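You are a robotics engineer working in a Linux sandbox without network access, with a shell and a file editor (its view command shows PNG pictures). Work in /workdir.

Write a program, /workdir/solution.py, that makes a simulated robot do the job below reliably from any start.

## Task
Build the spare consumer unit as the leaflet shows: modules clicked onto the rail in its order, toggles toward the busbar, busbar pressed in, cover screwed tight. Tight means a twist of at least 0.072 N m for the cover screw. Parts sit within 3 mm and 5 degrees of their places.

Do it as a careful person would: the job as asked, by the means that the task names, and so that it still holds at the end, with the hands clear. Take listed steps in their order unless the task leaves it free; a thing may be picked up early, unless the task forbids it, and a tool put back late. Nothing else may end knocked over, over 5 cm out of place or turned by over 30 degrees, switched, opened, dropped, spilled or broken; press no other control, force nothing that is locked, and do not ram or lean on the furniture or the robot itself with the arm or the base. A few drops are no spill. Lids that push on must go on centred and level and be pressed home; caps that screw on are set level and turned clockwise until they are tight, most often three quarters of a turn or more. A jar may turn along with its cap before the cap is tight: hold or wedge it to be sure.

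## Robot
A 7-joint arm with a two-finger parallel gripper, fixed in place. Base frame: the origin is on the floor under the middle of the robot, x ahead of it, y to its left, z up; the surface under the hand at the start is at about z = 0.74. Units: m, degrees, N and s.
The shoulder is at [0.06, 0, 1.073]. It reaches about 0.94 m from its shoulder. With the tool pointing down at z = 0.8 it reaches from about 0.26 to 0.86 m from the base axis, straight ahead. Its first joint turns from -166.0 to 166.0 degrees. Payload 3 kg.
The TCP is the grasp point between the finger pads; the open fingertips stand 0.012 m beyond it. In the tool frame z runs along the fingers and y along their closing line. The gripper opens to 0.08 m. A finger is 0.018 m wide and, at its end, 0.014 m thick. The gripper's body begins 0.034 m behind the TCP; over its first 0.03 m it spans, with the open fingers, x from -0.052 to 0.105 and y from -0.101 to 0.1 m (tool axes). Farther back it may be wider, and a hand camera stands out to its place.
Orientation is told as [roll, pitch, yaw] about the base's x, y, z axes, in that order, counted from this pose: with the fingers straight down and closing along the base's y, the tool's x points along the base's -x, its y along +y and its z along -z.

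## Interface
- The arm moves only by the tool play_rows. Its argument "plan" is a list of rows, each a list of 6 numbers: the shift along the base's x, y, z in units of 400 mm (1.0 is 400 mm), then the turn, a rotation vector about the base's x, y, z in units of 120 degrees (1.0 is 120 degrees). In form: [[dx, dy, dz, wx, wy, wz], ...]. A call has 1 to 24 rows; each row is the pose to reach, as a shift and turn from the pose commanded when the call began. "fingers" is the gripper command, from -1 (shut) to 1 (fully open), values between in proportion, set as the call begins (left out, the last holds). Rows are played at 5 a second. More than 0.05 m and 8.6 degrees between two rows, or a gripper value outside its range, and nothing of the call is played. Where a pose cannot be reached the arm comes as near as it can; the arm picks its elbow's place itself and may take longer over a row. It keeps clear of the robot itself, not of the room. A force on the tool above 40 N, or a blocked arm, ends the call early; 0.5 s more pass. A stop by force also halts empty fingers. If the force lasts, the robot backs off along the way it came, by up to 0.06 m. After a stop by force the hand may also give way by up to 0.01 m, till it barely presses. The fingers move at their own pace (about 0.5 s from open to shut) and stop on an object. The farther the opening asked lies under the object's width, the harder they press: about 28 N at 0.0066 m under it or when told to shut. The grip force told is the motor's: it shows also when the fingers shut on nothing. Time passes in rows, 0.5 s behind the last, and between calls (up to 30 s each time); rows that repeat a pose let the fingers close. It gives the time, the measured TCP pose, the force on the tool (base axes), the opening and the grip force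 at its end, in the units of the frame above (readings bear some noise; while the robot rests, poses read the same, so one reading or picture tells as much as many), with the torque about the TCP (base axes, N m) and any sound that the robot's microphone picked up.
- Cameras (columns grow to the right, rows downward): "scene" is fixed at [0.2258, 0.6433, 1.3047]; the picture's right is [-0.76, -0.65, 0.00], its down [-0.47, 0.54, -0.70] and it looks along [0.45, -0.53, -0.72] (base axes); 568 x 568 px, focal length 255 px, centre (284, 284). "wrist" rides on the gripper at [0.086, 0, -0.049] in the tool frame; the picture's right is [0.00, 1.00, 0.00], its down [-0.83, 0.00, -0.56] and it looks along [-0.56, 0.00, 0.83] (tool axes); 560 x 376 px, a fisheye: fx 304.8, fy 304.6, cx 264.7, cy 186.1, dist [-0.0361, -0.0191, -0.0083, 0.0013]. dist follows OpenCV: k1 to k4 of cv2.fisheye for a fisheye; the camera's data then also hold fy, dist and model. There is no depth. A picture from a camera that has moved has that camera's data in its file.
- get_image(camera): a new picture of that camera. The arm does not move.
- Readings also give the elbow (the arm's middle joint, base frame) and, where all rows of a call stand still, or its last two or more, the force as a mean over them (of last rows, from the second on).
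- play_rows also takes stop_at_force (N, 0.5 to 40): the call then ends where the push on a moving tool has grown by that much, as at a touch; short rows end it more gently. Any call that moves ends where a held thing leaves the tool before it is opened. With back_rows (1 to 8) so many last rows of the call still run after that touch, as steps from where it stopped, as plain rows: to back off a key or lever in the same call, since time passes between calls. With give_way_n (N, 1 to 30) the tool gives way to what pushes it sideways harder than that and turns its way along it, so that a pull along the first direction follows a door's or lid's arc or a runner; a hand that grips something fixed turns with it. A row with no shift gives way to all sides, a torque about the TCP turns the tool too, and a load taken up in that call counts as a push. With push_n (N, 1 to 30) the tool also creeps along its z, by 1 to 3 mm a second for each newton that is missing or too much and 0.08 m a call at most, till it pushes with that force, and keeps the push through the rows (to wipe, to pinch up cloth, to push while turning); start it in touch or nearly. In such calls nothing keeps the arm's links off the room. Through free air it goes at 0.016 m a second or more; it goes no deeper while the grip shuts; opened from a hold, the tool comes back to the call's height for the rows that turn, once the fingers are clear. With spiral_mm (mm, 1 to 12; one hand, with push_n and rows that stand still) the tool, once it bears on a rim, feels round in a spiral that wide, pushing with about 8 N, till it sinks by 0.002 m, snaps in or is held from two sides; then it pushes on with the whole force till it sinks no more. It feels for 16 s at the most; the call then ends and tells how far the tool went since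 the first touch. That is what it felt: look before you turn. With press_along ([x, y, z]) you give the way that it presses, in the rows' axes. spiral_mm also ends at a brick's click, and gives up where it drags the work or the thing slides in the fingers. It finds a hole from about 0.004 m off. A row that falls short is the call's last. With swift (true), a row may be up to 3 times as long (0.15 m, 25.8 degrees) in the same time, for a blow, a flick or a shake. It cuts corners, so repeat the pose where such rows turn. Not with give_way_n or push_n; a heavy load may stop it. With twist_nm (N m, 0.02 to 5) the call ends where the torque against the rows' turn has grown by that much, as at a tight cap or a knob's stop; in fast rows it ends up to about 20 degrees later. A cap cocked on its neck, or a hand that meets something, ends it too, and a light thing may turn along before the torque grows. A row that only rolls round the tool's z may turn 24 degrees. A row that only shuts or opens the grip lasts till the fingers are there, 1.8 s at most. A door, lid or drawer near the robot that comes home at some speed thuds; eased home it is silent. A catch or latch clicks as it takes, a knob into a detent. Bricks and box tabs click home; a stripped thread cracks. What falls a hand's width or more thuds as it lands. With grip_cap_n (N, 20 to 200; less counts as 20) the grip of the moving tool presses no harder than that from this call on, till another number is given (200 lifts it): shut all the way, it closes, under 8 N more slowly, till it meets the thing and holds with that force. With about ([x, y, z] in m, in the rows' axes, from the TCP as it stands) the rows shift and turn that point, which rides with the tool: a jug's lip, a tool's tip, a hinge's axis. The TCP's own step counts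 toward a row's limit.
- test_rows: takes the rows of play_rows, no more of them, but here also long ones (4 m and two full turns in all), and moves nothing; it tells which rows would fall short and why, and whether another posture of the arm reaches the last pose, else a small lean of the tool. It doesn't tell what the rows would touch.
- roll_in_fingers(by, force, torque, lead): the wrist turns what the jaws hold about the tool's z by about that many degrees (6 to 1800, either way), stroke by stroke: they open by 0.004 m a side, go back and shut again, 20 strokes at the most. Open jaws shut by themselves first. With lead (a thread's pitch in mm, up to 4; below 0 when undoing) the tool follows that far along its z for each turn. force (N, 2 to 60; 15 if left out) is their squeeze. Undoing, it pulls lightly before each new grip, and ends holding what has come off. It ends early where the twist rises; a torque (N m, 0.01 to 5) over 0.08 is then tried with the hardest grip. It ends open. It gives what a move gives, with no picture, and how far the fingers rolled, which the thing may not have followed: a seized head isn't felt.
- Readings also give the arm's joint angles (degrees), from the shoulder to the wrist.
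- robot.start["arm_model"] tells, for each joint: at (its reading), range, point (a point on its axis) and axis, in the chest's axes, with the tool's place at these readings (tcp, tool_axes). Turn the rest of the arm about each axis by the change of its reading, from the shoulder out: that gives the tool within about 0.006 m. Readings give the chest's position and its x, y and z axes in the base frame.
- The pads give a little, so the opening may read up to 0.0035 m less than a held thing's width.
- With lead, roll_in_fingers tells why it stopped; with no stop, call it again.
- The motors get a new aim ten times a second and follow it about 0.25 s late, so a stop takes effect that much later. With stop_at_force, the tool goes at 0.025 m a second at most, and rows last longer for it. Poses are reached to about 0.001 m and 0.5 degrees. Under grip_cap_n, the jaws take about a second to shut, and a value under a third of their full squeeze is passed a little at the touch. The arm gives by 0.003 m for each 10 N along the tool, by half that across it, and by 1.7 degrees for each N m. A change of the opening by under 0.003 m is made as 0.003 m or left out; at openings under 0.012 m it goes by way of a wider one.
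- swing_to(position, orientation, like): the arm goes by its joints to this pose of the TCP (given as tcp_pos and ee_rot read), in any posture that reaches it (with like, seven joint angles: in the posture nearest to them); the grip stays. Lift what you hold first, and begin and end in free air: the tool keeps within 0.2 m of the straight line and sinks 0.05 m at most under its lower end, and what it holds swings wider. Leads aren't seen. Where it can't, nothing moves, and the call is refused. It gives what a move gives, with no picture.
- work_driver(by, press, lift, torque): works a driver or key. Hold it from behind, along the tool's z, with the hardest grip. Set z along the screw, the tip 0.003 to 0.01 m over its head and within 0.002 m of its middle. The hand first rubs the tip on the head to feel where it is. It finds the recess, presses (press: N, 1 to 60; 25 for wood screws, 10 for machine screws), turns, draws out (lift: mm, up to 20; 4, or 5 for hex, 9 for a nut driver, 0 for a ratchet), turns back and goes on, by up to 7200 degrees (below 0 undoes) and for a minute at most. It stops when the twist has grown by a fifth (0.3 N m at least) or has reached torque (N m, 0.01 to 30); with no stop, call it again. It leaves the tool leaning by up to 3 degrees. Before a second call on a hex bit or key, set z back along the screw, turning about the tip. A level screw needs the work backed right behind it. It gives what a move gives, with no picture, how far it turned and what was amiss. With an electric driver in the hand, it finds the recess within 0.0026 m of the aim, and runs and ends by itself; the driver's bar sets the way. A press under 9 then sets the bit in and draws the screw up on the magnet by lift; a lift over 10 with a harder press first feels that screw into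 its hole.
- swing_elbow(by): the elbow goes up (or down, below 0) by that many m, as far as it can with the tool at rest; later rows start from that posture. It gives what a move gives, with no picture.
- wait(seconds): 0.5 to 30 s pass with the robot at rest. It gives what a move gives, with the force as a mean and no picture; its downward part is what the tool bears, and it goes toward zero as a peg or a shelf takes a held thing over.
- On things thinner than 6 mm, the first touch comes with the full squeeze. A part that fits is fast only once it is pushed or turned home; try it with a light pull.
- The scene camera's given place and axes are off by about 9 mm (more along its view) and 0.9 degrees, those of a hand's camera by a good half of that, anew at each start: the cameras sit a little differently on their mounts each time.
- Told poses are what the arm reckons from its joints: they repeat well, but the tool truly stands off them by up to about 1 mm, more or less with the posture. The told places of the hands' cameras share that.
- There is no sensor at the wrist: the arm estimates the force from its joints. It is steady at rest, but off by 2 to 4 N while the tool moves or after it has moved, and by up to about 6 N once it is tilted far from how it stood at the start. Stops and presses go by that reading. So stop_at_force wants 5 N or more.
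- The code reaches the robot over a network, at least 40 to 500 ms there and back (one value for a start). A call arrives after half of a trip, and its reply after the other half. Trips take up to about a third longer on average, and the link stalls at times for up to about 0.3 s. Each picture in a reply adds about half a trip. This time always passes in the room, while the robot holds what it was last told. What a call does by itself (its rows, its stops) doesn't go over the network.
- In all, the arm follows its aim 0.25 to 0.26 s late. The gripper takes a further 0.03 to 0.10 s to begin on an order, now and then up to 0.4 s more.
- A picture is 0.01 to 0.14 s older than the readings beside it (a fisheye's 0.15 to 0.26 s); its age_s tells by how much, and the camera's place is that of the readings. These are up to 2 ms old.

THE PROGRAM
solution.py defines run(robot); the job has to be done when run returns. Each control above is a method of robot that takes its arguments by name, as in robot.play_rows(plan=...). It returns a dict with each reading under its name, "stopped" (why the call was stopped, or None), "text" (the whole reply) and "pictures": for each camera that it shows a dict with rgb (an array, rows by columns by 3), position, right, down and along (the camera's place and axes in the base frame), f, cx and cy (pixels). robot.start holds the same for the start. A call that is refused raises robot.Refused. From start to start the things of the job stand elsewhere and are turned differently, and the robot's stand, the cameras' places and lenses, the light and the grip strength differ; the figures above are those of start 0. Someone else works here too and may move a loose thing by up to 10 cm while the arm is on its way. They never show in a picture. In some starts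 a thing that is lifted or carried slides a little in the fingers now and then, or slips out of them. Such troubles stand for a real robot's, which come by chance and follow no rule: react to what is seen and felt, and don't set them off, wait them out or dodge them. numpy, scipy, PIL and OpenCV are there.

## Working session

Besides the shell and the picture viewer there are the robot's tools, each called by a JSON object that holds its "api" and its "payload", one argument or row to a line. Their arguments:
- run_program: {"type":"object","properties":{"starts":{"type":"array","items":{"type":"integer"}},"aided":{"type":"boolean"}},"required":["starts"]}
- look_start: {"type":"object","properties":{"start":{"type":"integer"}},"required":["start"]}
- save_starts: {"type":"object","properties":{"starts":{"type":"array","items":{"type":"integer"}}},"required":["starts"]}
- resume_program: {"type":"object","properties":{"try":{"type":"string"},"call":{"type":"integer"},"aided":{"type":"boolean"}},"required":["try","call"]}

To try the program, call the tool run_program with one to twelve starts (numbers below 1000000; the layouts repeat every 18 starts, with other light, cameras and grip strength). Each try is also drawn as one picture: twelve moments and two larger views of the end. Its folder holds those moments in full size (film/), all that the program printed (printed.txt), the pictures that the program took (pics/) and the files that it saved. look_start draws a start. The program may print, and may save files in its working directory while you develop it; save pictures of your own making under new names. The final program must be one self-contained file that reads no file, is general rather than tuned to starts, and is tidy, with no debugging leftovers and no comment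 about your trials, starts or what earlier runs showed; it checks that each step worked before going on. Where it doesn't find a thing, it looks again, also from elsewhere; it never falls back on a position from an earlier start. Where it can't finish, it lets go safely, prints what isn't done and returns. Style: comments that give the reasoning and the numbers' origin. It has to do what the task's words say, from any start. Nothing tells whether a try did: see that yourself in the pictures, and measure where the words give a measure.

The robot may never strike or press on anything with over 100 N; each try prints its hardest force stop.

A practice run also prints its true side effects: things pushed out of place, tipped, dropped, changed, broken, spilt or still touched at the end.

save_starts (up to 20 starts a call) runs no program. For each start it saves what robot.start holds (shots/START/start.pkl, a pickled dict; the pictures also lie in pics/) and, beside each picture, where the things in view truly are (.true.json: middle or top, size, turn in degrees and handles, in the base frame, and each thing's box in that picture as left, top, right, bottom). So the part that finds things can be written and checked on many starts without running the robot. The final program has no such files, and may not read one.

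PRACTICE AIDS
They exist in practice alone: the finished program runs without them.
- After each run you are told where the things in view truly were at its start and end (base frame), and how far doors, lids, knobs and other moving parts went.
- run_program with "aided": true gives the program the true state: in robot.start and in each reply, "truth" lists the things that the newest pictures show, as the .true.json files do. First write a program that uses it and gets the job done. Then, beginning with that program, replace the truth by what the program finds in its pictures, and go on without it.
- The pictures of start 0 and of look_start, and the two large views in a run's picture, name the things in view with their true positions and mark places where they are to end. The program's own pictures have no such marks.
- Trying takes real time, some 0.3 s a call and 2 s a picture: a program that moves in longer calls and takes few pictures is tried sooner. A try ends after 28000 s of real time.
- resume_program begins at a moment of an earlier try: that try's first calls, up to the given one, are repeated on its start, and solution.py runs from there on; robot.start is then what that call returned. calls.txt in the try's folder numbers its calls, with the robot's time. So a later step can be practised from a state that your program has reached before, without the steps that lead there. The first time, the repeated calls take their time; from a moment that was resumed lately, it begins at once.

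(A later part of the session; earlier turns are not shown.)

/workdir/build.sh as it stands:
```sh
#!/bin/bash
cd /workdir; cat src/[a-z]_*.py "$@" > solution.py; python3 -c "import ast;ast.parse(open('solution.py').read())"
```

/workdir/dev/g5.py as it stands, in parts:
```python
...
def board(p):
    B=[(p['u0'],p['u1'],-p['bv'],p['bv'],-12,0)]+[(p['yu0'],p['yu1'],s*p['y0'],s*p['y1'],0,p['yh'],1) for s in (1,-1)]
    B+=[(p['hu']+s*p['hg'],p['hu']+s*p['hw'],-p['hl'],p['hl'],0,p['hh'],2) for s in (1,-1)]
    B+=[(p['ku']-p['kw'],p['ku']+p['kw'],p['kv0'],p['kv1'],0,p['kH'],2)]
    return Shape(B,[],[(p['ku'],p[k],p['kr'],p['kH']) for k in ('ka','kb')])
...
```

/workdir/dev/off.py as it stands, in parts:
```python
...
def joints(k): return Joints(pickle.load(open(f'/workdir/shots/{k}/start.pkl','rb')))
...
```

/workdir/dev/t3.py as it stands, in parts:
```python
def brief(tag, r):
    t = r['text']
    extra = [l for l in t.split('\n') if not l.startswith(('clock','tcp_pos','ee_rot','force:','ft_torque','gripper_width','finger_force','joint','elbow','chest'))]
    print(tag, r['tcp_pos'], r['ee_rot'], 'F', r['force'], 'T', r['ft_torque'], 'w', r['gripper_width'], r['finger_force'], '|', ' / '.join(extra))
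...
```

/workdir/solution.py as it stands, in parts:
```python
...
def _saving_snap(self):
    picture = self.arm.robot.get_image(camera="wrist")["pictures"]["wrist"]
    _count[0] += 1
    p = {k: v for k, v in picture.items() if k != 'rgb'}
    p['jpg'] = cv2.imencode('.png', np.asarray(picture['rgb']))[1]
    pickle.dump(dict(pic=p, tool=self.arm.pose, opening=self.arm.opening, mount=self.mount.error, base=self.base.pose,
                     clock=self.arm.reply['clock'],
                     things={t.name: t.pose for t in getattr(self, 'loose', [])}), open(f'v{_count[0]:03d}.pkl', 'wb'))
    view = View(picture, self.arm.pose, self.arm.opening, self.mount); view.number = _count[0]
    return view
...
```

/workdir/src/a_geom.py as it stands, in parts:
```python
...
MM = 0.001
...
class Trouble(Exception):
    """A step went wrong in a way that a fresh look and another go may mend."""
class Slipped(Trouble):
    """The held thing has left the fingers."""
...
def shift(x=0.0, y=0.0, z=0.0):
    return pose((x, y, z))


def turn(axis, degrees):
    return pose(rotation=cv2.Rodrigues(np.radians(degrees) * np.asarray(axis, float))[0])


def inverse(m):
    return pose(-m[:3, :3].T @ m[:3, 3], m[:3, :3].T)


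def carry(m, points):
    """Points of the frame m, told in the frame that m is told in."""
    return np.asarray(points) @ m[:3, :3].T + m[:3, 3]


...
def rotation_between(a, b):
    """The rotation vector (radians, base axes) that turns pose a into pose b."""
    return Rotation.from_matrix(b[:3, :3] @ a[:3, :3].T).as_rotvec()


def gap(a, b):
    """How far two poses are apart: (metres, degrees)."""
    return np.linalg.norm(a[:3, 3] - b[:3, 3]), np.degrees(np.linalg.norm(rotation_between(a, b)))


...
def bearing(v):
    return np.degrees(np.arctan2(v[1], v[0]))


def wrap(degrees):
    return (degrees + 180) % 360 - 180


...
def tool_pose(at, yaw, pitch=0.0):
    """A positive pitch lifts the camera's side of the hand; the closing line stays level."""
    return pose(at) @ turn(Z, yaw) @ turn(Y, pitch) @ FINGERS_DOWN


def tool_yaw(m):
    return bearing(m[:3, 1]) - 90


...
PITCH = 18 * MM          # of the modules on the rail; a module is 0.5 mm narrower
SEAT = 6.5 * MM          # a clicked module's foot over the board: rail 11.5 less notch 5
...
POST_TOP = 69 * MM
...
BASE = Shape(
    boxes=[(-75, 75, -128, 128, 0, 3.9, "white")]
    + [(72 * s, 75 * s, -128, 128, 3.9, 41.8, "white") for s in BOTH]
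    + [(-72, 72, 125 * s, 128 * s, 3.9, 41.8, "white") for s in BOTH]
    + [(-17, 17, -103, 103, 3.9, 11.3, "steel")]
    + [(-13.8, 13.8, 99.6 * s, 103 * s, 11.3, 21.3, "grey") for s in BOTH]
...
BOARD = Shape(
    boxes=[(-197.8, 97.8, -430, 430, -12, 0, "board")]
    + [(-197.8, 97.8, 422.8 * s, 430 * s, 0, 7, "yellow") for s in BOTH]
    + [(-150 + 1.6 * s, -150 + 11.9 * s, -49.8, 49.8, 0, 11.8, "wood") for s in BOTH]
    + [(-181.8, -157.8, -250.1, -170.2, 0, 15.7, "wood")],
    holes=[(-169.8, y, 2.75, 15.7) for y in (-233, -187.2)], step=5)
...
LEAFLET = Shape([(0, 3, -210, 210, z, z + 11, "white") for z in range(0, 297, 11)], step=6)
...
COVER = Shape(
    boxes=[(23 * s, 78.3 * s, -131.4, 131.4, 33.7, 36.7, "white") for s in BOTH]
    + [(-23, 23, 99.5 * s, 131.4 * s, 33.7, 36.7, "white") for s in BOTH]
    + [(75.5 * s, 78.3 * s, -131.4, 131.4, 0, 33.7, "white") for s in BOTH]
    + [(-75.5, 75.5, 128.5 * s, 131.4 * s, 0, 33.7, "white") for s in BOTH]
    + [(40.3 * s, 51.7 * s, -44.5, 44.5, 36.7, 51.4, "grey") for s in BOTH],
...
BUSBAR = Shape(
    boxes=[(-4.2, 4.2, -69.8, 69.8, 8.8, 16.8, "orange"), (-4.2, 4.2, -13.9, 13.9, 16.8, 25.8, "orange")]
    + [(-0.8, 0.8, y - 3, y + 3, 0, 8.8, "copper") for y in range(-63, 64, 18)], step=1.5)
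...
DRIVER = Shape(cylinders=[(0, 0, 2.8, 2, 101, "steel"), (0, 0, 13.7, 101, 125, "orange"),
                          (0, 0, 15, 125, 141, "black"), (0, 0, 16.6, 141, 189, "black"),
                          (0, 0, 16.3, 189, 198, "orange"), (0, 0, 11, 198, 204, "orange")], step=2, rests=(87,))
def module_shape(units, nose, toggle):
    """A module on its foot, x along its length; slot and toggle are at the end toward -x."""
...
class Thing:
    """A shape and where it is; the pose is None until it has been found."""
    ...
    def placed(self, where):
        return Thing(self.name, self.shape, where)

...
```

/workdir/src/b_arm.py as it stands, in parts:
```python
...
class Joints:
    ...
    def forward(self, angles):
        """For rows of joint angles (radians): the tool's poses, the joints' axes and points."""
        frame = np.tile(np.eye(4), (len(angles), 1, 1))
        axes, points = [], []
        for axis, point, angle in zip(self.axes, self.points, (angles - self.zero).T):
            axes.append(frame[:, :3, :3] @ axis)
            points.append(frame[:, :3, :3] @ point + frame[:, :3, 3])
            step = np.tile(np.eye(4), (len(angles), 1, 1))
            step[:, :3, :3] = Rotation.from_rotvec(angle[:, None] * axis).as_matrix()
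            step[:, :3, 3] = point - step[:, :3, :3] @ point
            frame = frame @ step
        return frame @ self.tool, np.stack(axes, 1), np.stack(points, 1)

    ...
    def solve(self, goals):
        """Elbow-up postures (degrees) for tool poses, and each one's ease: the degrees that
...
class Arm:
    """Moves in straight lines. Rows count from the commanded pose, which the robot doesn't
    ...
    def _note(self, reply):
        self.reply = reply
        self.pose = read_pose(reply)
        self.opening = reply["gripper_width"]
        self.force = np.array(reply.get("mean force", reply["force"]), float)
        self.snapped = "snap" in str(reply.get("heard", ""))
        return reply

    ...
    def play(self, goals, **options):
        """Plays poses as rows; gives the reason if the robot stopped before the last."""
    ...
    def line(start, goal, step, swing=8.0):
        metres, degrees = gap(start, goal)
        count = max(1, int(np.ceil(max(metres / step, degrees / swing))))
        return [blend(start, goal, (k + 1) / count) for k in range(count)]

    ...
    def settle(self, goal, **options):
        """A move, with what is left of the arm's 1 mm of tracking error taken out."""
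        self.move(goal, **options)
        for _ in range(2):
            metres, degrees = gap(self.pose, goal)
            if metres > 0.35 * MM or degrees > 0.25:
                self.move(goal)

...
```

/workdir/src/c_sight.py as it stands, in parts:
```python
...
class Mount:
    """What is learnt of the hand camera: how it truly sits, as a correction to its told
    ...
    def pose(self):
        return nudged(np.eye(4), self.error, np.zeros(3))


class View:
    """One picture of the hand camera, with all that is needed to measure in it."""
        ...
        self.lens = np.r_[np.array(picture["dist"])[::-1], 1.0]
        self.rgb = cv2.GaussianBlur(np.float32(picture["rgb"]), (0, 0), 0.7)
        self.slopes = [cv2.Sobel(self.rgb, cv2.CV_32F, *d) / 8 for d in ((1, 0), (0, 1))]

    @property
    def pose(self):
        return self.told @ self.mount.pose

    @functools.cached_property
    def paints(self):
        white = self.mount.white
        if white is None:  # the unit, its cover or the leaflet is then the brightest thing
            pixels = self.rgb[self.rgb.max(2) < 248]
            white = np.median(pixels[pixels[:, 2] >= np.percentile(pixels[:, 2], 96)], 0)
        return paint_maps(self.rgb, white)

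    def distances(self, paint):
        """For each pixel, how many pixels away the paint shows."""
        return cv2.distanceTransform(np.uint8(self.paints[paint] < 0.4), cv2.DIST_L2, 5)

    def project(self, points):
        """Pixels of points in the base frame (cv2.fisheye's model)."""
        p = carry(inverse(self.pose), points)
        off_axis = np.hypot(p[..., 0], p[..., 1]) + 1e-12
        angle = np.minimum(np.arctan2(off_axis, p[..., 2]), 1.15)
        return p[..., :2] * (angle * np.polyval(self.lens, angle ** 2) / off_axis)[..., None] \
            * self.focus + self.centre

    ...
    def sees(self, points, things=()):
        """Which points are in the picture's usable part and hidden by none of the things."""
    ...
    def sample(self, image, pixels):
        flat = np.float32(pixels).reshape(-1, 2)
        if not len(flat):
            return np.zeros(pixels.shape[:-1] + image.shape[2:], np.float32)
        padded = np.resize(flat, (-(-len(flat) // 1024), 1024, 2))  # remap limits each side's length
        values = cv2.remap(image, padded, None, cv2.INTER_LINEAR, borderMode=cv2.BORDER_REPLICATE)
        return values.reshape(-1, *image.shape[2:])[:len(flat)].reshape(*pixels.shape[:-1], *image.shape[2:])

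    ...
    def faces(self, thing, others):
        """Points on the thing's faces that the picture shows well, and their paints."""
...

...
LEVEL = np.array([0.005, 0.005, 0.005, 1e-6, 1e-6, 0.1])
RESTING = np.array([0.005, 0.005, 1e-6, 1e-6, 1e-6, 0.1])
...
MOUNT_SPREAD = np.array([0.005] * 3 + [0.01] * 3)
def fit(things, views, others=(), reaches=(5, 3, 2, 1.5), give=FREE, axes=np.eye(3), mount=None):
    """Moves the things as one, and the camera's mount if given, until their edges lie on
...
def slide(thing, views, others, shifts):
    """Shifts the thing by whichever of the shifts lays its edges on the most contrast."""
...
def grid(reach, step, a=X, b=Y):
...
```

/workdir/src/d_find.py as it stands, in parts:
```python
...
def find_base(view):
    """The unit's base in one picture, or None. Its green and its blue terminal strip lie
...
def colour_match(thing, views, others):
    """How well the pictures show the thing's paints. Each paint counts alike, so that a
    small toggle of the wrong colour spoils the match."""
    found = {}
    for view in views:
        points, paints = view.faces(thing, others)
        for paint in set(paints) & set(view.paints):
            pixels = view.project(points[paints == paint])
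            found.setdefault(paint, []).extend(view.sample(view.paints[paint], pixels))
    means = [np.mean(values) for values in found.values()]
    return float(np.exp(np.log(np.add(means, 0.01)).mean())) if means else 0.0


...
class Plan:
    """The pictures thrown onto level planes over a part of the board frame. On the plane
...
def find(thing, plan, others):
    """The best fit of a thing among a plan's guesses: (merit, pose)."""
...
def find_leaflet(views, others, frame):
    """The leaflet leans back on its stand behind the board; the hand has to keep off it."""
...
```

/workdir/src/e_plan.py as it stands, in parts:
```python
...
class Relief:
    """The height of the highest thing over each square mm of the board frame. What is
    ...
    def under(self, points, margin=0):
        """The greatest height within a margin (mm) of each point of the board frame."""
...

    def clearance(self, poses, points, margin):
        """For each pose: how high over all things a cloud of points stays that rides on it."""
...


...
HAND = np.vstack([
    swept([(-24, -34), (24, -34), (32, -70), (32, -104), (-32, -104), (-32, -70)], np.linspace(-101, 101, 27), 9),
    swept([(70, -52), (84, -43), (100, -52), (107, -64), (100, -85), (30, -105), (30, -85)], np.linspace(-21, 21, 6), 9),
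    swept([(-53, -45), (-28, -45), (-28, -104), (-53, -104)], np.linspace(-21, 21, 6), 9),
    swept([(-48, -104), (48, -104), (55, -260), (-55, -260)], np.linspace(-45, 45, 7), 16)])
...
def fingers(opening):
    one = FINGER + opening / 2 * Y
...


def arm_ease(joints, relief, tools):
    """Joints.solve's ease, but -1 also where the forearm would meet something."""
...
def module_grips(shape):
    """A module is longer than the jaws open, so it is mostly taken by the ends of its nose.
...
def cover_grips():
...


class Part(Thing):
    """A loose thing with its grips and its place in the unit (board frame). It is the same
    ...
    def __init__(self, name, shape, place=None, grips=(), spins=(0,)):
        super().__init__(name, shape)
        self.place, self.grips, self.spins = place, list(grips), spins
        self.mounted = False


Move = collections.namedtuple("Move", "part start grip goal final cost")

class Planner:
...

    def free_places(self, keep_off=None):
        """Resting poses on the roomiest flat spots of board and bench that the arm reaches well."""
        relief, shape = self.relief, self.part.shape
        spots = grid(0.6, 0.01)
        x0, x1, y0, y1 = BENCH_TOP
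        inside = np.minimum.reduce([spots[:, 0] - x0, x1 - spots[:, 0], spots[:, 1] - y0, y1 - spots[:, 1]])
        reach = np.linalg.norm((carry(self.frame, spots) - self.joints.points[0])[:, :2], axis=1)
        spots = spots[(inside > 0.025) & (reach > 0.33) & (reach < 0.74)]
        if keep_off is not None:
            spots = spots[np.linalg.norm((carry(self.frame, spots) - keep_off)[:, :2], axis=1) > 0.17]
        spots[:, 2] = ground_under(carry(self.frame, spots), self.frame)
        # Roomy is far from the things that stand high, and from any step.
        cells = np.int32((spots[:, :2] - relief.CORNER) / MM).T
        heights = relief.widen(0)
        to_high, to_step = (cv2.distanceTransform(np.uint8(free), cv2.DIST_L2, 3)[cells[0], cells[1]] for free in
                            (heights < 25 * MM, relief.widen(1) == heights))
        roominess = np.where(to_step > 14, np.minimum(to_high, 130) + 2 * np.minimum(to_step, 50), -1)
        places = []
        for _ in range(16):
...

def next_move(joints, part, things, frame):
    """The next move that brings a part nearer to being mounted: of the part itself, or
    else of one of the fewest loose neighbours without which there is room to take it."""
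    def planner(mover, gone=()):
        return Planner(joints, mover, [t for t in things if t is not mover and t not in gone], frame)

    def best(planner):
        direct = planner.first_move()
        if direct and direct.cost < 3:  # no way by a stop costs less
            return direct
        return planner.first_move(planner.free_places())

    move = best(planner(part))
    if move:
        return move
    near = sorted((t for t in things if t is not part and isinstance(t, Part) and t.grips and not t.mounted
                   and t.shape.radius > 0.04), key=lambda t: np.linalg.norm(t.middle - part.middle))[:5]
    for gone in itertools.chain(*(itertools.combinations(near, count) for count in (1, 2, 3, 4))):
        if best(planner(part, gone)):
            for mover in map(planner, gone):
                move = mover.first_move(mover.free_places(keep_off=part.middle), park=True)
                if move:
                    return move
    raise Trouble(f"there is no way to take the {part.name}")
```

```bash
cd /workdir; cat > src/f_bench.py <<'E'


# ---------------------------------------------------------------------------- the bench

# The leaflet's row from right to left, which is also the order of its steps: name, units
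# of width, and the paints of nose and toggle.
ROW = [("main switch", 2, "white", "red"), ("safety switch", 2, "grey", "black"),
       ("green breaker", 1, "green", "black"), ("red breaker", 1, "red", "black"),
       *[("blue breaker", 1, "blue", "black")] * 2, *[("yellow breaker", 1, "yellow", "black")] * 2,
       ("blank module", 1, "black", None)]

# Views that cover the board and the bench beside it, from sides that see between the
# modules: x and y of the target, distance, heading and dip.
SURVEY = [(-0.08, -0.36, 0.3, 0, 80), (-0.1, -0.18, 0.3, 0, 85), (-0.12, 0, 0.28, 0, 85),
          (-0.1, 0.16, 0.28, 0, 85), (-0.04, 0.3, 0.3, 0, 80), (-0.02, 0.38, 0.3, 40, 70),
          (0.03, 0.27, 0.27, 90, 65), (-0.16, 0.05, 0.25, 90, 70), (-0.16, -0.2, 0.25, -70, 70),
          (0.1, -0.3, 0.25, -70, 80), (0.16, -0.07, 0.35, 0, 50)]


class Bench:
    """What is known of the things on the bench, and the looking that finds it out."""

    def __init__(self, arm):
        self.arm, self.mount = arm, Mount()
        picture = arm.robot.start["pictures"]["wrist"]
        self.camera = inverse(arm.pose) @ View(picture, arm.pose, arm.opening, self.mount).told
        self.base, self.board = Thing("base", BASE), Thing("board", BOARD)
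        self.leaflet = Thing("leaflet", LEAFLET)
        self.modules, edge = [], -5.5 * PITCH
        for name, units, nose, toggle in ROW:
            shape = module_shape(units, nose, toggle)
            self.modules.append(Part(name, shape, shift(0, edge + units * PITCH / 2, SEAT), module_grips(shape)))
            edge += units * PITCH
        self.busbar = Part("busbar", BUSBAR, shift(-0.0355, PITCH / 2, 0.0415), spins=(0, 180))
        self.cover = Part("cover", COVER, shift(z=POST_TOP - 0.0337), cover_grips(), spins=(0, 180))
        self.driver = Part("screwdriver", DRIVER)
        # Large and coloured things first: each that is found rules out guesses for the rest.
        self.loose = [self.cover, self.driver, *self.modules[2:8], *self.modules[:2], self.modules[8], self.busbar]
        self.specks = []
        self.held, self.in_hand = None, None

    def things(self, *but):
        """All that has a known place outside the hand."""
        return [t for t in (self.base, self.board, self.leaflet, *self.loose)
                if t.pose is not None and t is not self.held and t not in but]

    @property
    def frame(self):
        return self.base.pose

    @property
    def heading(self):
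        return bearing(self.frame[:3, 0])

    def at(self, x=0.0, y=0.0, z=0.0):
        """A point of the board frame."""
        return carry(self.frame, (x, y, z))

    def cloud(self):
        """Points on all that rides on the tool."""
        load = [carry(self.in_hand, self.held.shape.skin[::2])] if self.held else []
        return np.vstack([HAND, fingers(self.arm.opening), *load])

    def travel(self, goal):
        """Goes to a pose by the lowest route that is clear and within reach. Low, because
        a thing that slips from the fingers should not fall far."""
        arm = self.arm
        if self.frame is None:
            return arm.move(*arm.route(goal, 0), step=0.045)
        relief, cloud = Relief(self.things(), self.frame), self.cloud()
        best, best_merit = None, -np.inf
        for height in self.frame[2, 3] + np.array([0.06, 0.09, 0.12, 0.15, 0.18, 0.22, 0.27, 0.33]):
            route = arm.route(goal, height)
            across = [route[0]] + [m for a, b in zip(route, route[1:-1]) for m in arm.line(a, b, 0.02)]
            merit = min(relief.clearance(across, cloud, 10).min() - 0.012, 0)
            if merit == 0:
                merit = 1 + np.mean(arm_ease(arm.joints, relief, across[::2]) > 0)
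            if merit > best_merit:
                best, best_merit = route, merit
            if merit == 2:
                break
        if best_merit < -0.008:
            raise Trouble("there is no clear way for the hand")
        arm.move(*best, step=0.03 if self.held else 0.045)

    def snap(self):
        picture = self.arm.robot.get_image(camera="wrist")["pictures"]["wrist"]
        return View(picture, self.arm.pose, self.arm.opening, self.mount)

    def tool_to_see(self, target, distance, yaw, dip):
        """The tool's pose from which the camera looks at the target along a heading,
        dipped by so many degrees under the horizontal."""
        own_dip = np.degrees(np.arcsin(self.camera[2, 2]))
        tool = tool_pose((0, 0, 0), yaw, dip - own_dip)
        camera = tool @ self.camera
        return pose(target - distance * camera[:3, 2] - camera[:3, 3]) @ tool

    def look(self, target, distance, yaw, dip):
        """A picture from as near to the asked side as the arm has room and reaches with ease."""
        wishes = sorted(itertools.product((0, -15, 15, -30, 30, -50, 50, -75, 75, -110, 110, -145, 145),
                                          (0, -8, -16, -24, -32), (0, 30, 70)),
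                        key=lambda w: abs(w[0]) + 2 * abs(w[1]) + w[2])
        tools = np.array([self.tool_to_see(target, distance + far * MM, yaw + a, max(40, dip + b))
                          for a, b, far in wishes])
        if self.frame is None:
            ease = self.arm.joints.solve(tools)[1]
        else:
            relief = Relief(self.things(), self.frame)
            ease = np.where(relief.clearance(tools, self.cloud(), 15) > 0.015,
                            arm_ease(self.arm.joints, relief, tools), -1)
        if ease.max() < 2:
            raise Trouble("the arm has no room to look")
        self.travel(tools[np.argmax(np.minimum(ease, 10))])
        return self.snap()

    def find_board(self):
        """Looks down from high up, first where the hand stands and then further round."""
        ahead = bearing(self.arm.pose[:3, 3])
        for swing in (0, 35, -35, -70, 70, -105, 105):
            azimuth = np.clip(ahead + swing, -120, 120)
            base = find_base(self.look(carry(turn(Z, azimuth), (0.6, 0, 0.75)), 0.42, azimuth, 72))
            if base:
                self.base.pose = base.pose
                return
        raise Trouble("the unit's base is nowhere to be seen")

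    def calibrate(self):
        """The base is fixed, so views of it from all round tell both where it is and how
        the camera sits: turning the hand shows the offset across the tool, tilting it the
        offset along the tool. Each view differs little enough from the last to be matched."""
        sightings = []
        for yaw, dip, distance in ((0, 80, 0.27), (0, 48, 0.24), (45, 66, 0.24), (90, 56, 0.22),
                                   (100, 88, 0.24), (150, 80, 0.25), (-60, 60, 0.24)):
            view = self.look(self.at(z=0.02), distance, self.heading + yaw, dip)
            # First the base alone is laid into the new picture; its edges found there
            # are then within the joint fit's reach.
            seen = self.base.placed(self.frame)
            slide(seen, [view], (), grid(0.012, 0.001, *view.pose[:3, :2].T))
            fit([seen], [view], reaches=(5, 4, 3, 2, 1.5))
            sightings.append((view, inverse(view.pose) @ seen.pose))
            self._solve_mount(sightings)
        views = [view for view, _ in sightings]
        if fit([self.base], views, reaches=(2, 1.5, 1.5), give=LEVEL, mount=self.mount) < 0.5:
            raise Trouble("the pictures of the base don't agree")
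        # The base's lit faces tell how the camera renders white.
        whites = np.vstack([view.sample(view.rgb, view.project(points[paints == "white"]))
                            for view in views for points, paints in [view.faces(self.base, ())]])
        whites = whites[whites.max(1) < 248]
        self.mount.white = np.median(whites / whites[:, 1:2], 0) * np.percentile(whites[:, 1], 80)
        self.board.pose = self.frame
        return views

    def _solve_mount(self, sightings):
        corners = np.array(list(itertools.product(*zip(BASE.low, BASE.high))))

        def misses(x):
            self.mount.error = x[:6]
            self.base.pose = pose(x[6:9]) @ turn(Z, x[9])
            apart = [carry(view.pose @ seen, corners) - carry(self.frame, corners) for view, seen in sightings]
            return np.r_[np.ravel(apart) / MM, x[:6] / MOUNT_SPREAD]

        start = np.r_[self.mount.error, self.frame[:3, 3], self.heading]
        misses(least_squares(misses, start, loss="soft_l1", x_scale="jac").x)

    def survey(self):
        return [self.look(self.at(x, y), distance, self.heading + yaw, dip) for x, y, distance, yaw, dip in SURVEY]

    def get_to_know(self):
        """Finds the board, calibrates the camera and finds all that lies about."""
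        self.find_board()
        close = self.calibrate()
        views = self.survey()
        # The long board fixes the heading better than the base alone can.
        fit([self.base, self.board], close + views, reaches=(5, 4, 3, 2, 1.5, 1.5), give=LEVEL, mount=self.mount)
        self.leaflet.pose = find_leaflet(views, self.things(), self.frame)[1]
        self.seek(views, (-0.28, 0.2, -0.52, 0.52))
        self.specks = find_specks(views + close, self.things(), self.frame, (-0.24, 0.16, -0.52, 0.52))

    def seek(self, views, area):
        """Tries to find in these views whatever has no known place."""
        plan = Plan(views, self.frame, area, 0.003)
        for part in self.loose:
            if part.pose is None:
                merit, where = find(part, plan, self.things())
                if merit > part.least_merit:
                    part.pose = where

    def review(self, views):
        """Checks the loose things that the views show well; gives those that are gone."""
        gone = []
        for part in self.loose:
            if part.pose is None or part.mounted or part is self.held:
                continue
            others = self.things(part)
            points = carry(part.pose, part.shape.skin[::3])
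            if max(view.sees(points, others).mean() for view in views) > 0.7:
                trial = part.placed(part.pose)
                if measure(trial, views, others, self.frame) < part.least_merit:
                    gone.append(part)
                elif gap(trial.pose, part.pose)[0] > 2 * MM:
                    part.pose = trial.pose
        return gone

    def search(self, part, last_seen):
        """Looks for a part that isn't where it was: round that spot first, then everywhere."""
        part.pose = None
        x, y, _ = carry(inverse(self.frame), last_seen)
        for attempt in range(3):
            if attempt == 0:
                area = (x - 0.17, x + 0.17, y - 0.17, y + 0.17)
                views = [self.look(self.at(x + dx, y + dy), 0.28, self.heading + yaw, 78) for dx, dy, yaw in
                         ((-0.05, 0, 0), (0, -0.06, -60), (0.04, 0, 0), (0, 0.06, 70))]
            else:
                area = (-0.26, 0.3, -0.61, 0.61)
                views = self.survey() + [self.look(self.at(dx, 0.48 * side), 0.3, self.heading + 50 * side * attempt, 70)
                                         for side in BOTH for dx in (-0.12, 0.08)]
            for other in self.review(views):
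                other.pose = None
            self.seek(views, area)
            if part.pose is not None:
                return
        raise Trouble(f"the {part.name} is nowhere to be seen")

    def locate(self, part, yaw):
        """Makes sure of a part and its neighbours in a fresh view, which it gives."""
        for _ in range(3):
            if part.pose is None:
                self.search(part, self.at())
            view = self.look(part.middle, 0.23, yaw, 72)
            for missed in self.review([view]):
                if missed.pose is not None:
                    self.search(missed, missed.middle)
                    view = None
            if view:
                return view
        raise Trouble(f"the things round the {part.name} are unclear")
E
cat > src/g_hand.py <<'E'


# ---------------------------------------------------------------------------- taking and putting

TOUCH = 6        # N; the force reading drifts by up to 4 N while the arm moves
GIVE = 0.3 * MM  # the arm's give for each newton along the tool
# How far a held thing may be off in the tool's frame: the pads centre it and square it up.
HELD = np.array([0.004, 0.0003, 0.004, 0.01, 0.1, 0.01])


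class Hand:
    """Takes parts, carries them and puts them down."""

    def __init__(self, bench):
        self.bench, self.arm = bench, bench.arm
        self.grip = None

    def tool_for(self, where):
        """The tool's pose that puts the held part there."""
        return where @ inverse(self.bench.in_hand)

    @property
    def held_pose(self):
        return self.arm.pose @ self.bench.in_hand

    def holds(self):
        """The pads give by up to 3.5 mm."""
        return -3.5 * MM < self.arm.opening - self.grip.width < 2 * MM

    def check_hold(self):
        if not self.holds():
            raise Slipped(f"the {self.bench.held.name} is not in the fingers")

    def feel(self, goal, force=TOUCH, step=0.003):
        """Goes toward a pose until the tool touches something; tells whether it did."""
        stopped = self.arm.play(self.arm.line(self.arm.aim, goal, step), stop_at_force=force)
        self.arm.aim = self.arm.pose
        if self.bench.held:
            self.check_hold()
        return bool(stopped)

    def rise(self, height):
        self.arm.move(shift(z=height) @ self.arm.aim, step=0.015)

    def fetch(self, part):
        """Ends with the part in a grip in which it can be mounted."""
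        bench, mover, view = self.bench, part, None
        for _ in range(20):
            if view is None:
                view = bench.locate(mover, bearing(part.middle) if part.pose is not None else bench.heading)
            move = next_move(self.arm.joints, part, bench.things(), bench.frame, bench.specks)
            if move.part is not mover:
                mover, view = move.part, None
            elif self.take(move, view):
                if move.final:
                    return
                self.put(move.goal)
                mover, view = part, None
        raise Trouble(f"the {part.name} can't be brought into a good grip")

    def take(self, move, view):
        """Takes the part, unless a last look from just above shows that the plan is stale."""
        bench, arm, part, grip = self.bench, self.arm, move.part, move.grip
        part.pose = move.start
        arm.grip(grip.width + 2 * grip.room)
        bench.travel(shift(z=0.05) @ part.pose @ grip.tool)
        if measure(part, [view, bench.snap()], bench.things(part), bench.frame) < part.least_merit:
            raise Trouble(f"the {part.name} has moved")
        metres, degrees = gap(part.pose, move.start)
        if metres > 3 * MM or degrees > 4:
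            return False
        tool = part.pose @ grip.tool
        arm.move(shift(z=0.04) @ tool)
        if self.feel(tool, TOUCH + 2, 0.005):
            raise Trouble(f"the fingers met something on their way to the {part.name}")
        arm.settle(tool)
        arm.grip(0)
        self.grip = grip
        if not self.holds():
            raise Trouble(f"the fingers missed the {part.name}")
        bench.held, bench.in_hand = part, inverse(arm.pose) @ part.pose
        # Shutting has centred it.
        bench.in_hand[1, 3] = inverse(grip.tool)[1, 3]
        self.rise(0.03)
        self.check_hold()
        return True

    def inspect(self):
        """Measures how the held part sits in the fingers now. Gives the picture."""
        bench = self.bench
        self.check_hold()
        view, others, tool = bench.snap(), bench.things(), self.arm.pose
        fits = []
        for tilt in (0, -6, 6, -14, 14, -25, 25):
            trial = bench.held.placed(tool @ turn(Y, tilt) @ bench.in_hand)
            if fits:  # it has slid
                slide(trial, [view], others, grid(0.012, 0.001, tool[:3, 0], tool[:3, 2]))
            share = fit([trial], [view], others, (8, 6, 4, 3, 2, 2), HELD, tool[:3, :3])
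            fits.append((share * colour_match(trial, [view], others), trial.pose))
            if fits[0][0] > 0.4:
                break
        merit, where = max(fits, key=lambda f: f[0])
        self.merit = merit
        if merit < bench.held.least_merit:
            raise Trouble(f"it is unclear how the {bench.held.name} sits in the fingers")
        bench.in_hand = inverse(tool) @ where
        return view

    def let_go(self):
        part = self.bench.held
        part.pose = self.held_pose
        self.arm.grip(self.grip.width + 2 * self.grip.room)
        self.bench.held = None
        self.rise(0.05)

    def put(self, where):
        """Sets the held part down on a free place."""
        self.bench.travel(shift(z=0.03) @ self.tool_for(where))
        self.inspect()
        tool = self.tool_for(where)
        self.arm.move(shift(z=0.015) @ tool)
        self.feel(shift(z=-0.005) @ tool)
        self.let_go()
E
cat > src/h_job.py <<'E'


# ---------------------------------------------------------------------------- the job

def press(hand, most):
    """Presses straight down from a touch, 5 N more at a time, until it snaps; then eases off."""
    arm = hand.arm
    for _ in range(most // 5):
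        arm.play([shift(z=-5 * GIVE) @ arm.aim] * 2)
        if arm.snapped or arm.force[2] > most:
            break
    snapped = arm.snapped
    arm.play([arm.pose] * 2)
    return snapped


def mount_module(hand, module):
    bench, arm = hand.bench, hand.arm
    hand.fetch(module)
    # It comes down 2.5 mm beside its neighbour and closes up only just above the rail's end stops.
    bench.travel(shift(z=0.05) @ hand.tool_for(bench.frame @ shift(y=2.5 * MM) @ module.place) @ np.eye(4))
    view = hand.inspect()
    base = bench.base.placed(bench.frame)
    fit([base], [view], bench.things(bench.base) + [module.placed(hand.held_pose)], (3, 2, 1.5), RESTING)

    def tool(x, y, z):
        return hand.tool_for(base.pose @ shift(x * MM, y * MM, z * MM) @ module.place)

    arm.move(tool(0, 2.5, 50))
    if hand.feel(tool(0, 2.5, 13), step=0.005):
        raise Trouble(f"the {module.name} met something on its way to the rail")
    for x, y in ((0, 0.4), (0, 1.2), (0, -0.4), (-1, 0.4), (1, 0.4), (-1.8, 1), (1.8, 1)):
        arm.settle(tool(x, y, 12))
        hand.feel(tool(x, y, -3), step=0.002)
        if hand.held_pose[2, 3] < (bench.frame @ module.place)[2, 3] + 3.5 * MM and press(hand, 32):
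            hand.let_go()
            module.pose, module.mounted = bench.frame @ module.place, True
            return
    raise Trouble(f"the {module.name} doesn't click onto the rail")
E
python3 - <<'E'
s=open('/workdir/src/d_find.py').read()
s+='''

def find_specks(views, things, frame, area):
    """Spots where a screw may lie, the likeliest first. Board and bench are warm in colour
    and steel is not, so a screw is a small hollow in the ratio of red to blue."""
    def disc(size):
        return cv2.getStructuringElement(cv2.MORPH_ELLIPSE, (size, size))

    cell = 1.5 * MM
    cells = np.stack(np.meshgrid(np.arange(*area[:2], cell), np.arange(*area[2:], cell), [0.0], indexing="ij"), -1)[:, :, 0]
    cells[..., 2] = Relief([Thing("board", BOARD, frame)], frame).under(cells) + 4 * MM
    points = carry(frame, cells)
    total, weights = np.zeros((2, *cells.shape[:2]), np.float32)
    for view in views:
        seen = view.sees(points.reshape(-1, 3), things).reshape(total.shape)
        seen, pixels = cv2.erode(np.uint8(seen), disc(3)) > 0, view.project(points)
        warmth = cv2.GaussianBlur(view.sample(view.warmth, pixels), (0, 0), 0.8)
        filled = cv2.dilate(np.where(seen, warmth, np.float32(-9)), disc(11))
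        filled = cv2.erode(np.where(seen, filled, np.float32(9)), disc(11))
        toward = view.pose[:3, 3] - points
        weight = seen * (0.25 * toward[..., 2] / (toward ** 2).sum(-1)) ** 2
        total += weight * np.sqrt(view.sample(view.paints["steel"], pixels) * np.clip((filled - warmth) / 0.2, 0, 1))
        weights += weight
    merit = cv2.GaussianBlur((total / (weights + 0.15)) ** 2, (0, 0), 1.5)
    specks = []
    while merit.max() > 0.25 and len(specks) < 8:
        specks.append(points[np.unravel_index(merit.argmax(), merit.shape)])
        merit[np.linalg.norm(points - specks[-1], axis=2) < 0.015] = 0
    return specks
'''
open('/workdir/src/d_find.py','w').write(s)
s=open('/workdir/src/c_sight.py').read()
s=s.replace('''    def distances(self, paint):''','''    @functools.cached_property
    def warmth(self):
        return np.log((self.rgb[..., 0] + 4) / (self.rgb[..., 2] + 4))

    def distances(self, paint):''')
open('/workdir/src/c_sight.py','w').write(s)
s=open('/workdir/src/e_plan.py').read()
s=s.replace('''    def free_places(self, keep_off=None):
        """Resting poses on the roomiest flat spots of board and bench that the arm reaches well."""''','''    def free_places(self, specks, keep_off=None):
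        """Resting poses on the roomiest flat spots of board and bench that the arm reaches
        well, away from where screws may lie and from a point that is to be cleared."""''')
s=s.replace('''        if keep_off is not None:
            spots = spots[np.linalg.norm((carry(self.frame, spots) - keep_off)[:, :2], axis=1) > 0.17]
''','''        for point, radius in [(speck, shape.radius) for speck in specks] + [(keep_off, 0.17)] * (keep_off is not None):
            spots = spots[np.linalg.norm((carry(self.frame, spots) - point)[:, :2], axis=1) > radius]
''')
s=s.replace('''        inside = np.minimum.reduce([spots[:, 0] - x0, x1 - spots[:, 0], spots[:, 1] - y0, y1 - spots[:, 1]])
''','''        inside = np.minimum.reduce([spots[:, 0] - x0, x1 - spots[:, 0], spots[:, 1] - y0, y1 - spots[:, 1]])
''').replace("(inside > 0.025)","(inside > 0.05)")
s=s.replace("def next_move(joints, part, things, frame):","def next_move(joints, part, things, frame, specks):")
s=s.replace("planner.free_places())","planner.free_places(specks))").replace("mover.free_places(keep_off=part.middle)","mover.free_places(specks, part.middle)")
s=s.replace('''        self.mounted = False
''','''        self.mounted = False
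        # True fits have merits from 0.35 up, false ones up to 0.1; the driver's shape is rough.
        self.least_merit = 0.12 if shape is DRIVER else 0.2
''')
open('/workdir/src/e_plan.py','w').write(s)
E
cat > dev/hooks.py <<'E'


# ---- development hooks
import pickle, time
_count = [0]
_B = [None]
def _saving_snap(self):
    _B[0] = self
    picture = self.arm.robot.get_image(camera="wrist")["pictures"]["wrist"]
    _count[0] += 1
    p = {k: v for k, v in picture.items() if k != 'rgb'}
    p['jpg'] = cv2.imencode('.jpg', np.asarray(picture['rgb']), [cv2.IMWRITE_JPEG_QUALITY, 98, cv2.IMWRITE_JPEG_SAMPLING_FACTOR, cv2.IMWRITE_JPEG_SAMPLING_FACTOR_444])[1]
    pickle.dump(dict(pic=p, tool=self.arm.pose, opening=self.arm.opening, mount=self.mount.error, white=self.mount.white, base=self.base.pose,
                     clock=self.arm.reply['clock'], leaflet=self.leaflet.pose, specks=self.specks,
                     held=self.held and self.loose.index(self.held), in_hand=self.in_hand,
                     things=[(t.name, t.pose, t.mounted) for t in self.loose]), open(f'v{_count[0]:03d}.pkl', 'wb'))
    view = View(picture, self.arm.pose, self.arm.opening, self.mount); view.number = _count[0]
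    return view
Bench.snap = _saving_snap
_logf = open('log.txt', 'w')
def log(*a):
    b = _B[0]
    print(f"[{b.arm.reply['clock']:.0f}s v{_count[0]}]" if b else '', *a, file=_logf, flush=True)
def tell(p, shape=None):
    if p is None: return 'none'
    l = inverse(_B[0].frame) @ p; m = (carry(l, shape.middle) if shape else l[:3, 3]) * 1000
    return f"({m[0]:.1f},{m[1]:.1f},{m[2]:.1f}) up{np.round(l[2,:3],2).tolist()} yaw{bearing(l[:3,0] if abs(l[2,0])<.7 else l[:3,1]):.1f}"
def telltool(p):
    t = inverse(_B[0].frame) @ p
    return f"({t[0,3]*1e3:.1f},{t[1,3]*1e3:.1f},{t[2,3]*1e3:.1f}) y{wrap(tool_yaw(t)):.0f} p{np.degrees(np.arcsin(t[2,0])):.0f}"
def wrapf(owner, name, after):
    f = getattr(owner, name) if owner else globals()[name]
    def g(*a, **k):
        try: r = f(*a, **k)
        except Trouble as e:
            log(name, 'TROUBLE', e); raise
        after(r, *a, **k); return r
    setattr(owner, name, g) if owner else globals().__setitem__(name, g)
def _mv(m, *a):
    log('move', m.part.name, tell(m.start, m.part.shape), telltool(m.start @ m.grip.tool), '->', tell(m.goal, m.part.shape), telltool(m.goal @ m.grip.tool), f'w{m.grip.width*1e3:.0f} cost {m.cost:.1f}', 'FINAL' * m.final)
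wrapf(None, 'next_move', _mv)
wrapf(None, 'find', lambda r, t, *a: log('find', t.name, round(r[0], 2), tell(r[1], t.shape)))
_measure = measure
def measure(t, views, *a):
    r = _measure(t, views, *a)
    if len(views) <= 2 and (len(views) == 2 or r < 0.3): log('  measure', t.name, len(views), round(r, 2), tell(t.pose, t.shape))
    return r
wrapf(Bench, 'review', lambda r, *a: r and log('gone', [t.name for t in r]))
wrapf(Hand, 'take', lambda r, h, *a: log('take', r, 'w', h.arm.opening))
wrapf(Hand, 'feel', lambda r, h, *a, **k: log('  feel', r, tell(h.held_pose) if h.bench.held else telltool(h.arm.pose), 'F', h.arm.force))
_inspect = Hand.inspect
def _ins(h, *a, **k):
    old = h.bench.in_hand
    try: return _inspect(h, *a, **k)
    finally:
        d = h.bench.in_hand @ inverse(old)
        log('inspect', round(getattr(h, 'merit', 0), 2), np.round(d[:3, 3] * 1e3, 1), np.round(np.degrees(rotation_between(old, h.bench.in_hand)), 1))
Hand.inspect = _ins
def _play(r, arm, *a, **k):
    extra = [l for l in arm.reply['text'].split('\n') if not l.startswith(('clock','tcp_pos','ee_rot','force:','ft_torque','gripper_width','finger_force','joint','elbow','chest','mean force')) and 'as much as was asked' not in l]
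    if extra: log('    !', ' / '.join(extra)[:300], 'F', arm.force, 'w', arm.opening, 'q', arm.reply['joint angles'] if 'snap' not in extra[0] else '')
wrapf(Arm, 'play', _play)
wrapf(Arm, 'call', _play)
wrapf(Arm, 'move', lambda *a, **k: None)
E
cat > dev/t5.py <<'E'


def run(robot):
    arm = Arm(robot); b = Bench(arm); hand = Hand(b)
    try:
        b.get_to_know()
        log('mount', (b.mount.error*1000).round(1), 'base', b.frame[:3,3].round(4), round(b.heading,2), 'leaflet', tell(b.leaflet.pose), 'specks', [np.round(carry(inverse(b.frame), s)*1e3).tolist() for s in b.specks])
        for m in b.modules:
            mount_module(hand, m)
            log('MOUNTED', m.name)
        b.look(b.at(z=.05), .25, b.heading, 70)
    except Trouble as e:
        print('TROUBLE', e)
    print(sum(m.mounted for m in b.modules), 'mounted', 'cpu', round(time.process_time()), 'clock', arm.reply['clock'])
E
./build.sh dev/hooks.py dev/t5.py
```

```text
(no output)
```

{"api": "run_program", "payload": {
  "starts": [13,1,3,11]
}}

```text
start 13: the program crashed; ended at 110 s after 42 calls; force stops 0; side effects: none; picture: runs/008_start13/film.png
truly, at the start (base frame, m): front cover middle [0.634, 0.368, 0.778], turned -45.0 degrees; main switch middle [0.25, 0.759, 0.79], turned -45.0 degrees; safety switch middle [0.2, 0.808, 0.79], turned -45.0 degrees; forty amp breaker middle [0.133, 0.692, 0.79], turned -45.0 degrees; thirty-two amp breaker middle [0.299, 0.709, 0.79], turned -45.0 degrees; sixteen amp breaker middle [0.069, 0.755, 0.79], turned -45.0 degrees; sixteen amp breaker middle [0.204, 0.621, 0.79], turned -45.0 degrees; six amp breaker middle [0.168, 0.656, 0.79], turned -45.0 degrees; six amp breaker middle [0.158, 0.851, 0.79],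 turned -45.0 degrees; blank module middle [0.101, 0.723, 0.786], turned -45.0 degrees; busbar middle [0.317, 0.458, 0.768], turned -45.0 degrees
truly, at the end (base frame, m): front cover middle [0.634, 0.368, 0.778], turned -45.0 degrees; main switch middle [0.25, 0.759, 0.79], turned -45.0 degrees; safety switch middle [0.2, 0.808, 0.79], turned -45.0 degrees; forty amp breaker middle [0.133, 0.692, 0.79], turned -45.0 degrees; thirty-two amp breaker middle [0.299, 0.709, 0.79], turned -45.0 degrees; sixteen amp breaker middle [0.069, 0.755, 0.79], turned -45.0 degrees; sixteen amp breaker middle [0.204, 0.621, 0.79], turned -45.0 degrees; six amp breaker middle [0.168, 0.656, 0.79], turned -45.0 degrees; six amp breaker middle [0.158, 0.851, 0.79], turned -45.0 degrees; blank module middle [0.101, 0.723, 0.786], turned -45.0 degrees; busbar middle [0.317, 0.458, 0.768], turned -45.0 degrees; consumer unit base middle [0.423, 0.564, 0.787], turned -45.0 degrees; consumer unit board middle [0.388, 0.529, 0.754], turned -45.0 degrees; consumer unit leaflet middle [0.629, 0.681, 0.873], turned -42.0 degrees
Traceback (most recent call last):
  File "solution.py", line 1636, in run
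    mount_module(hand, m)
    ~~~~~~~~~~~~^^^^^^^^^
  File "solution.py", line 1543, in mount_module
    hand.fetch(module)
    ~~~~~~~~~~^^^^^^^^
  File "solution.py", line 1452, in fetch
    move = next_move(self.arm.joints, part, bench.things(), bench.frame, bench.specks)
  File "solution.py", line 1600, in g
    after(r, *a, **k); return r
    ~~~~~^^^^^^^^^^^^
  File "solution.py", line 1603, in _mv
    log('move', m.part.name, tell(m.start, m.part.shape), telltool(m.start @ m.grip.tool), '->', tell(m.goal, m.part.shape), telltool(m.goal @ m.grip.tool), f'w{m.grip.width*1e3:.0f} cost {m.cost:.1f}', 'FINAL' * m.final)
                                                                                                                                                                                                           ~~~~~~~~^~~~~~~~~
TypeError: can't multiply sequence by non-int of type 'numpy.bool'

start 1: the program crashed; ended at 106 s after 42 calls; force stops 0; side effects: none; picture: runs/008_start1/film.png
truly, at the start (base frame, m): front cover middle [0.563, 0.368, 0.778], turned -45.0 degrees; main switch middle [0.179, 0.759, 0.79], turned -45.0 degrees; safety switch middle [0.13, 0.808, 0.79], turned -45.0 degrees; forty amp breaker middle [0.062, 0.692, 0.79], turned -45.0 degrees; thirty-two amp breaker middle [0.229, 0.709, 0.79], turned -45.0 degrees; sixteen amp breaker middle [-0.001, 0.755, 0.79], turned -45.0 degrees; sixteen amp breaker middle [0.133, 0.621, 0.79], turned -45.0 degrees; six amp breaker middle [0.098, 0.656, 0.79], turned -45.0 degrees; six amp breaker middle [0.087, 0.851, 0.79], turned -45.0 degrees; blank module middle [0.239, 0.807, 0.761], turned 48.0 degrees; busbar middle [0.315, 0.393, 0.756], turned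 17.0 degrees; cover screw middle [0.17, 0.557, 0.756], turned -129.0 degrees; consumer unit board middle [0.317, 0.529, 0.754], turned -45.0 degrees; consumer unit base middle [0.352, 0.564, 0.787], turned -45.0 degrees; cross screwdriver middle [0.479, 0.274, 0.767], turned -45.0 degrees
truly, at the end (base frame, m): front cover middle [0.563, 0.368, 0.778], turned -45.0 degrees; main switch middle [0.179, 0.759, 0.79], turned -45.0 degrees; safety switch middle [0.13, 0.808, 0.79], turned -45.0 degrees; forty amp breaker middle [0.062, 0.692, 0.79], turned -45.0 degrees; thirty-two amp breaker middle [0.229, 0.709, 0.79], turned -45.0 degrees; sixteen amp breaker middle [-0.001, 0.755, 0.79], turned -45.0 degrees; sixteen amp breaker middle [0.133, 0.621, 0.79], turned -45.0 degrees; six amp breaker middle [0.098, 0.656, 0.79], turned -45.0 degrees; six amp breaker middle [0.087, 0.851, 0.79], turned -45.0 degrees; blank module middle [0.239, 0.807, 0.761], turned 48.0 degrees; busbar middle [0.315, 0.393, 0.756], turned 17.0 degrees; cover screw middle [0.17, 0.557, 0.756], turned -129.0 degrees; consumer unit base middle [0.352, 0.564, 0.787], turned -45.0 degrees; consumer unit board middle [0.317, 0.529, 0.754], turned -45.0 degrees; consumer unit leaflet middle [0.544, 0.718, 0.873], turned -43.0 degrees
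Traceback (most recent call last):
  File "solution.py", line 1636, in run
    mount_module(hand, m)
    ~~~~~~~~~~~~^^^^^^^^^
  File "solution.py", line 1543, in mount_module
    hand.fetch(module)
    ~~~~~~~~~~^^^^^^^^
  File "solution.py", line 1452, in fetch
    move = next_move(self.arm.joints, part, bench.things(), bench.frame, bench.specks)
  File "solution.py", line 1600, in g
    after(r, *a, **k); return r
    ~~~~~^^^^^^^^^^^^
  File "solution.py", line 1603, in _mv
    log('move', m.part.name, tell(m.start, m.part.shape), telltool(m.start @ m.grip.tool), '->', tell(m.goal, m.part.shape), telltool(m.goal @ m.grip.tool), f'w{m.grip.width*1e3:.0f} cost {m.cost:.1f}', 'FINAL' * m.final)
                                                                                                                                                                                                           ~~~~~~~~^~~~~~~~~
TypeError: can't multiply sequence by non-int of type 'numpy.bool'

start 3: the program crashed; ended at 104 s after 42 calls; force stops 0; side effects: none; picture: runs/008_start3/film.png
truly, at the start (base frame, m): front cover middle [0.674, -0.136, 0.778], turned 167.0 degrees; main switch middle [0.687, 0.458, 0.77], turned -6.0 degrees; safety switch middle [0.613, 0.53, 0.79], turned -90.0 degrees; forty amp breaker middle [0.483, 0.495, 0.79], turned -90.0 degrees; thirty-two amp breaker middle [0.613, 0.39, 0.79], turned -90.0 degrees; sixteen amp breaker middle [0.483, 0.585, 0.79], turned -90.0 degrees; sixteen amp breaker middle [0.483, 0.395, 0.79], turned -90.0 degrees; six amp breaker middle [0.483, 0.445, 0.79], turned -90.0 degrees; six amp breaker middle [0.613, 0.59, 0.79], turned -90.0 degrees; blank module middle [0.407, 0.516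, 0.761], turned 144.0 degrees; busbar middle [0.435, 0.29, 0.756], turned 66.0 degrees; cover screw middle [0.483, 0.143, 0.756], turned 19.0 degrees; cover screw middle [0.435, -0.127, 0.756], turned 139.0 degrees; cross screwdriver middle [0.483, -0.095, 0.767], turned -90.0 degrees
truly, at the end (base frame, m): front cover middle [0.674, -0.136, 0.778], turned 167.0 degrees; main switch middle [0.687, 0.458, 0.77], turned -6.0 degrees; safety switch middle [0.613, 0.53, 0.79], turned -90.0 degrees; forty amp breaker middle [0.483, 0.495, 0.79], turned -90.0 degrees; thirty-two amp breaker middle [0.613, 0.39, 0.79], turned -90.0 degrees; sixteen amp breaker middle [0.483, 0.585, 0.79], turned -90.0 degrees; sixteen amp breaker middle [0.483, 0.395, 0.79], turned -90.0 degrees; six amp breaker middle [0.483, 0.445, 0.79], turned -90.0 degrees; six amp breaker middle [0.613, 0.59, 0.79], turned -90.0 degrees; blank module middle [0.407, 0.516, 0.761], turned 144.0 degrees; busbar middle [0.435, 0.29, 0.756], turned 66.0 degrees; consumer unit base middle [0.598, 0.2, 0.787], turned -90.0 degrees; consumer unit leaflet middle [0.85, 0.2, 0.873], turned -90.0 degrees; consumer unit board middle [0.548, 0.2, 0.754], turned -90.0 degrees
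Traceback (most recent call last):
  File "solution.py", line 1636, in run
    mount_module(hand, m)
    ~~~~~~~~~~~~^^^^^^^^^
  File "solution.py", line 1543, in mount_module
    hand.fetch(module)
    ~~~~~~~~~~^^^^^^^^
  File "solution.py", line 1452, in fetch
    move = next_move(self.arm.joints, part, bench.things(), bench.frame, bench.specks)
  File "solution.py", line 1600, in g
    after(r, *a, **k); return r
    ~~~~~^^^^^^^^^^^^
  File "solution.py", line 1603, in _mv
    log('move', m.part.name, tell(m.start, m.part.shape), telltool(m.start @ m.grip.tool), '->', tell(m.goal, m.part.shape), telltool(m.goal @ m.grip.tool), f'w{m.grip.width*1e3:.0f} cost {m.cost:.1f}', 'FINAL' * m.final)
                                                                                                                                                                                                           ~~~~~~~~^~~~~~~~~
TypeError: can't multiply sequence by non-int of type 'numpy.bool'

start 11: the program crashed; ended at 109 s after 42 calls; force stops 0; side effects: none; picture: runs/008_start11/film.png
truly, at the start (base frame, m): front cover middle [0.598, 0.332, 0.778], turned -45.0 degrees; main switch middle [0.262, 0.763, 0.77], turned 51.0 degrees; safety switch middle [0.171, 0.727, 0.77], turned 51.0 degrees; forty amp breaker middle [0.098, 0.656, 0.79], turned -45.0 degrees; thirty-two amp breaker middle [0.264, 0.674, 0.79], turned -45.0 degrees; sixteen amp breaker middle [0.034, 0.72, 0.79], turned -45.0 degrees; sixteen amp breaker middle [0.168, 0.585, 0.79], turned -45.0 degrees; six amp breaker middle [0.133, 0.621, 0.79], turned -45.0 degrees; six amp breaker middle [0.122, 0.815, 0.79], turned -45.0 degrees; blank module middle [0.066, 0.688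, 0.786], turned -45.0 degrees; busbar middle [0.314, 0.309, 0.754], turned -14.0 degrees
truly, at the end (base frame, m): front cover middle [0.598, 0.332, 0.778], turned -45.0 degrees; main switch middle [0.262, 0.763, 0.77], turned 51.0 degrees; safety switch middle [0.171, 0.727, 0.77], turned 51.0 degrees; forty amp breaker middle [0.098, 0.656, 0.79], turned -45.0 degrees; thirty-two amp breaker middle [0.264, 0.674, 0.79], turned -45.0 degrees; sixteen amp breaker middle [0.034, 0.72, 0.79], turned -45.0 degrees; sixteen amp breaker middle [0.168, 0.585, 0.79], turned -45.0 degrees; six amp breaker middle [0.133, 0.621, 0.79], turned -45.0 degrees; six amp breaker middle [0.122, 0.815, 0.79], turned -45.0 degrees; blank module middle [0.066, 0.688, 0.786], turned -45.0 degrees; busbar middle [0.314, 0.309, 0.754], turned -14.0 degrees; consumer unit base middle [0.387, 0.529, 0.787], turned -45.0 degrees; consumer unit board middle [0.352, 0.494, 0.754], turned -45.0 degrees; consumer unit leaflet middle [0.578, 0.656, 0.873], turned -43.0 degrees
Traceback (most recent call last):
  File "solution.py", line 1636, in run
    mount_module(hand, m)
    ~~~~~~~~~~~~^^^^^^^^^
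  File "solution.py", line 1543, in mount_module
    hand.fetch(module)
    ~~~~~~~~~~^^^^^^^^
  File "solution.py", line 1452, in fetch
    move = next_move(self.arm.joints, part, bench.things(), bench.frame, bench.specks)
  File "solution.py", line 1600, in g
    after(r, *a, **k); return r
    ~~~~~^^^^^^^^^^^^
  File "solution.py", line 1603, in _mv
    log('move', m.part.name, tell(m.start, m.part.shape), telltool(m.start @ m.grip.tool), '->', tell(m.goal, m.part.shape), telltool(m.goal @ m.grip.tool), f'w{m.grip.width*1e3:.0f} cost {m.cost:.1f}', 'FINAL' * m.final)
                                                                                                                                                                                                           ~~~~~~~~^~~~~~~~~
TypeError: can't multiply sequence by non-int of type 'numpy.bool'
```

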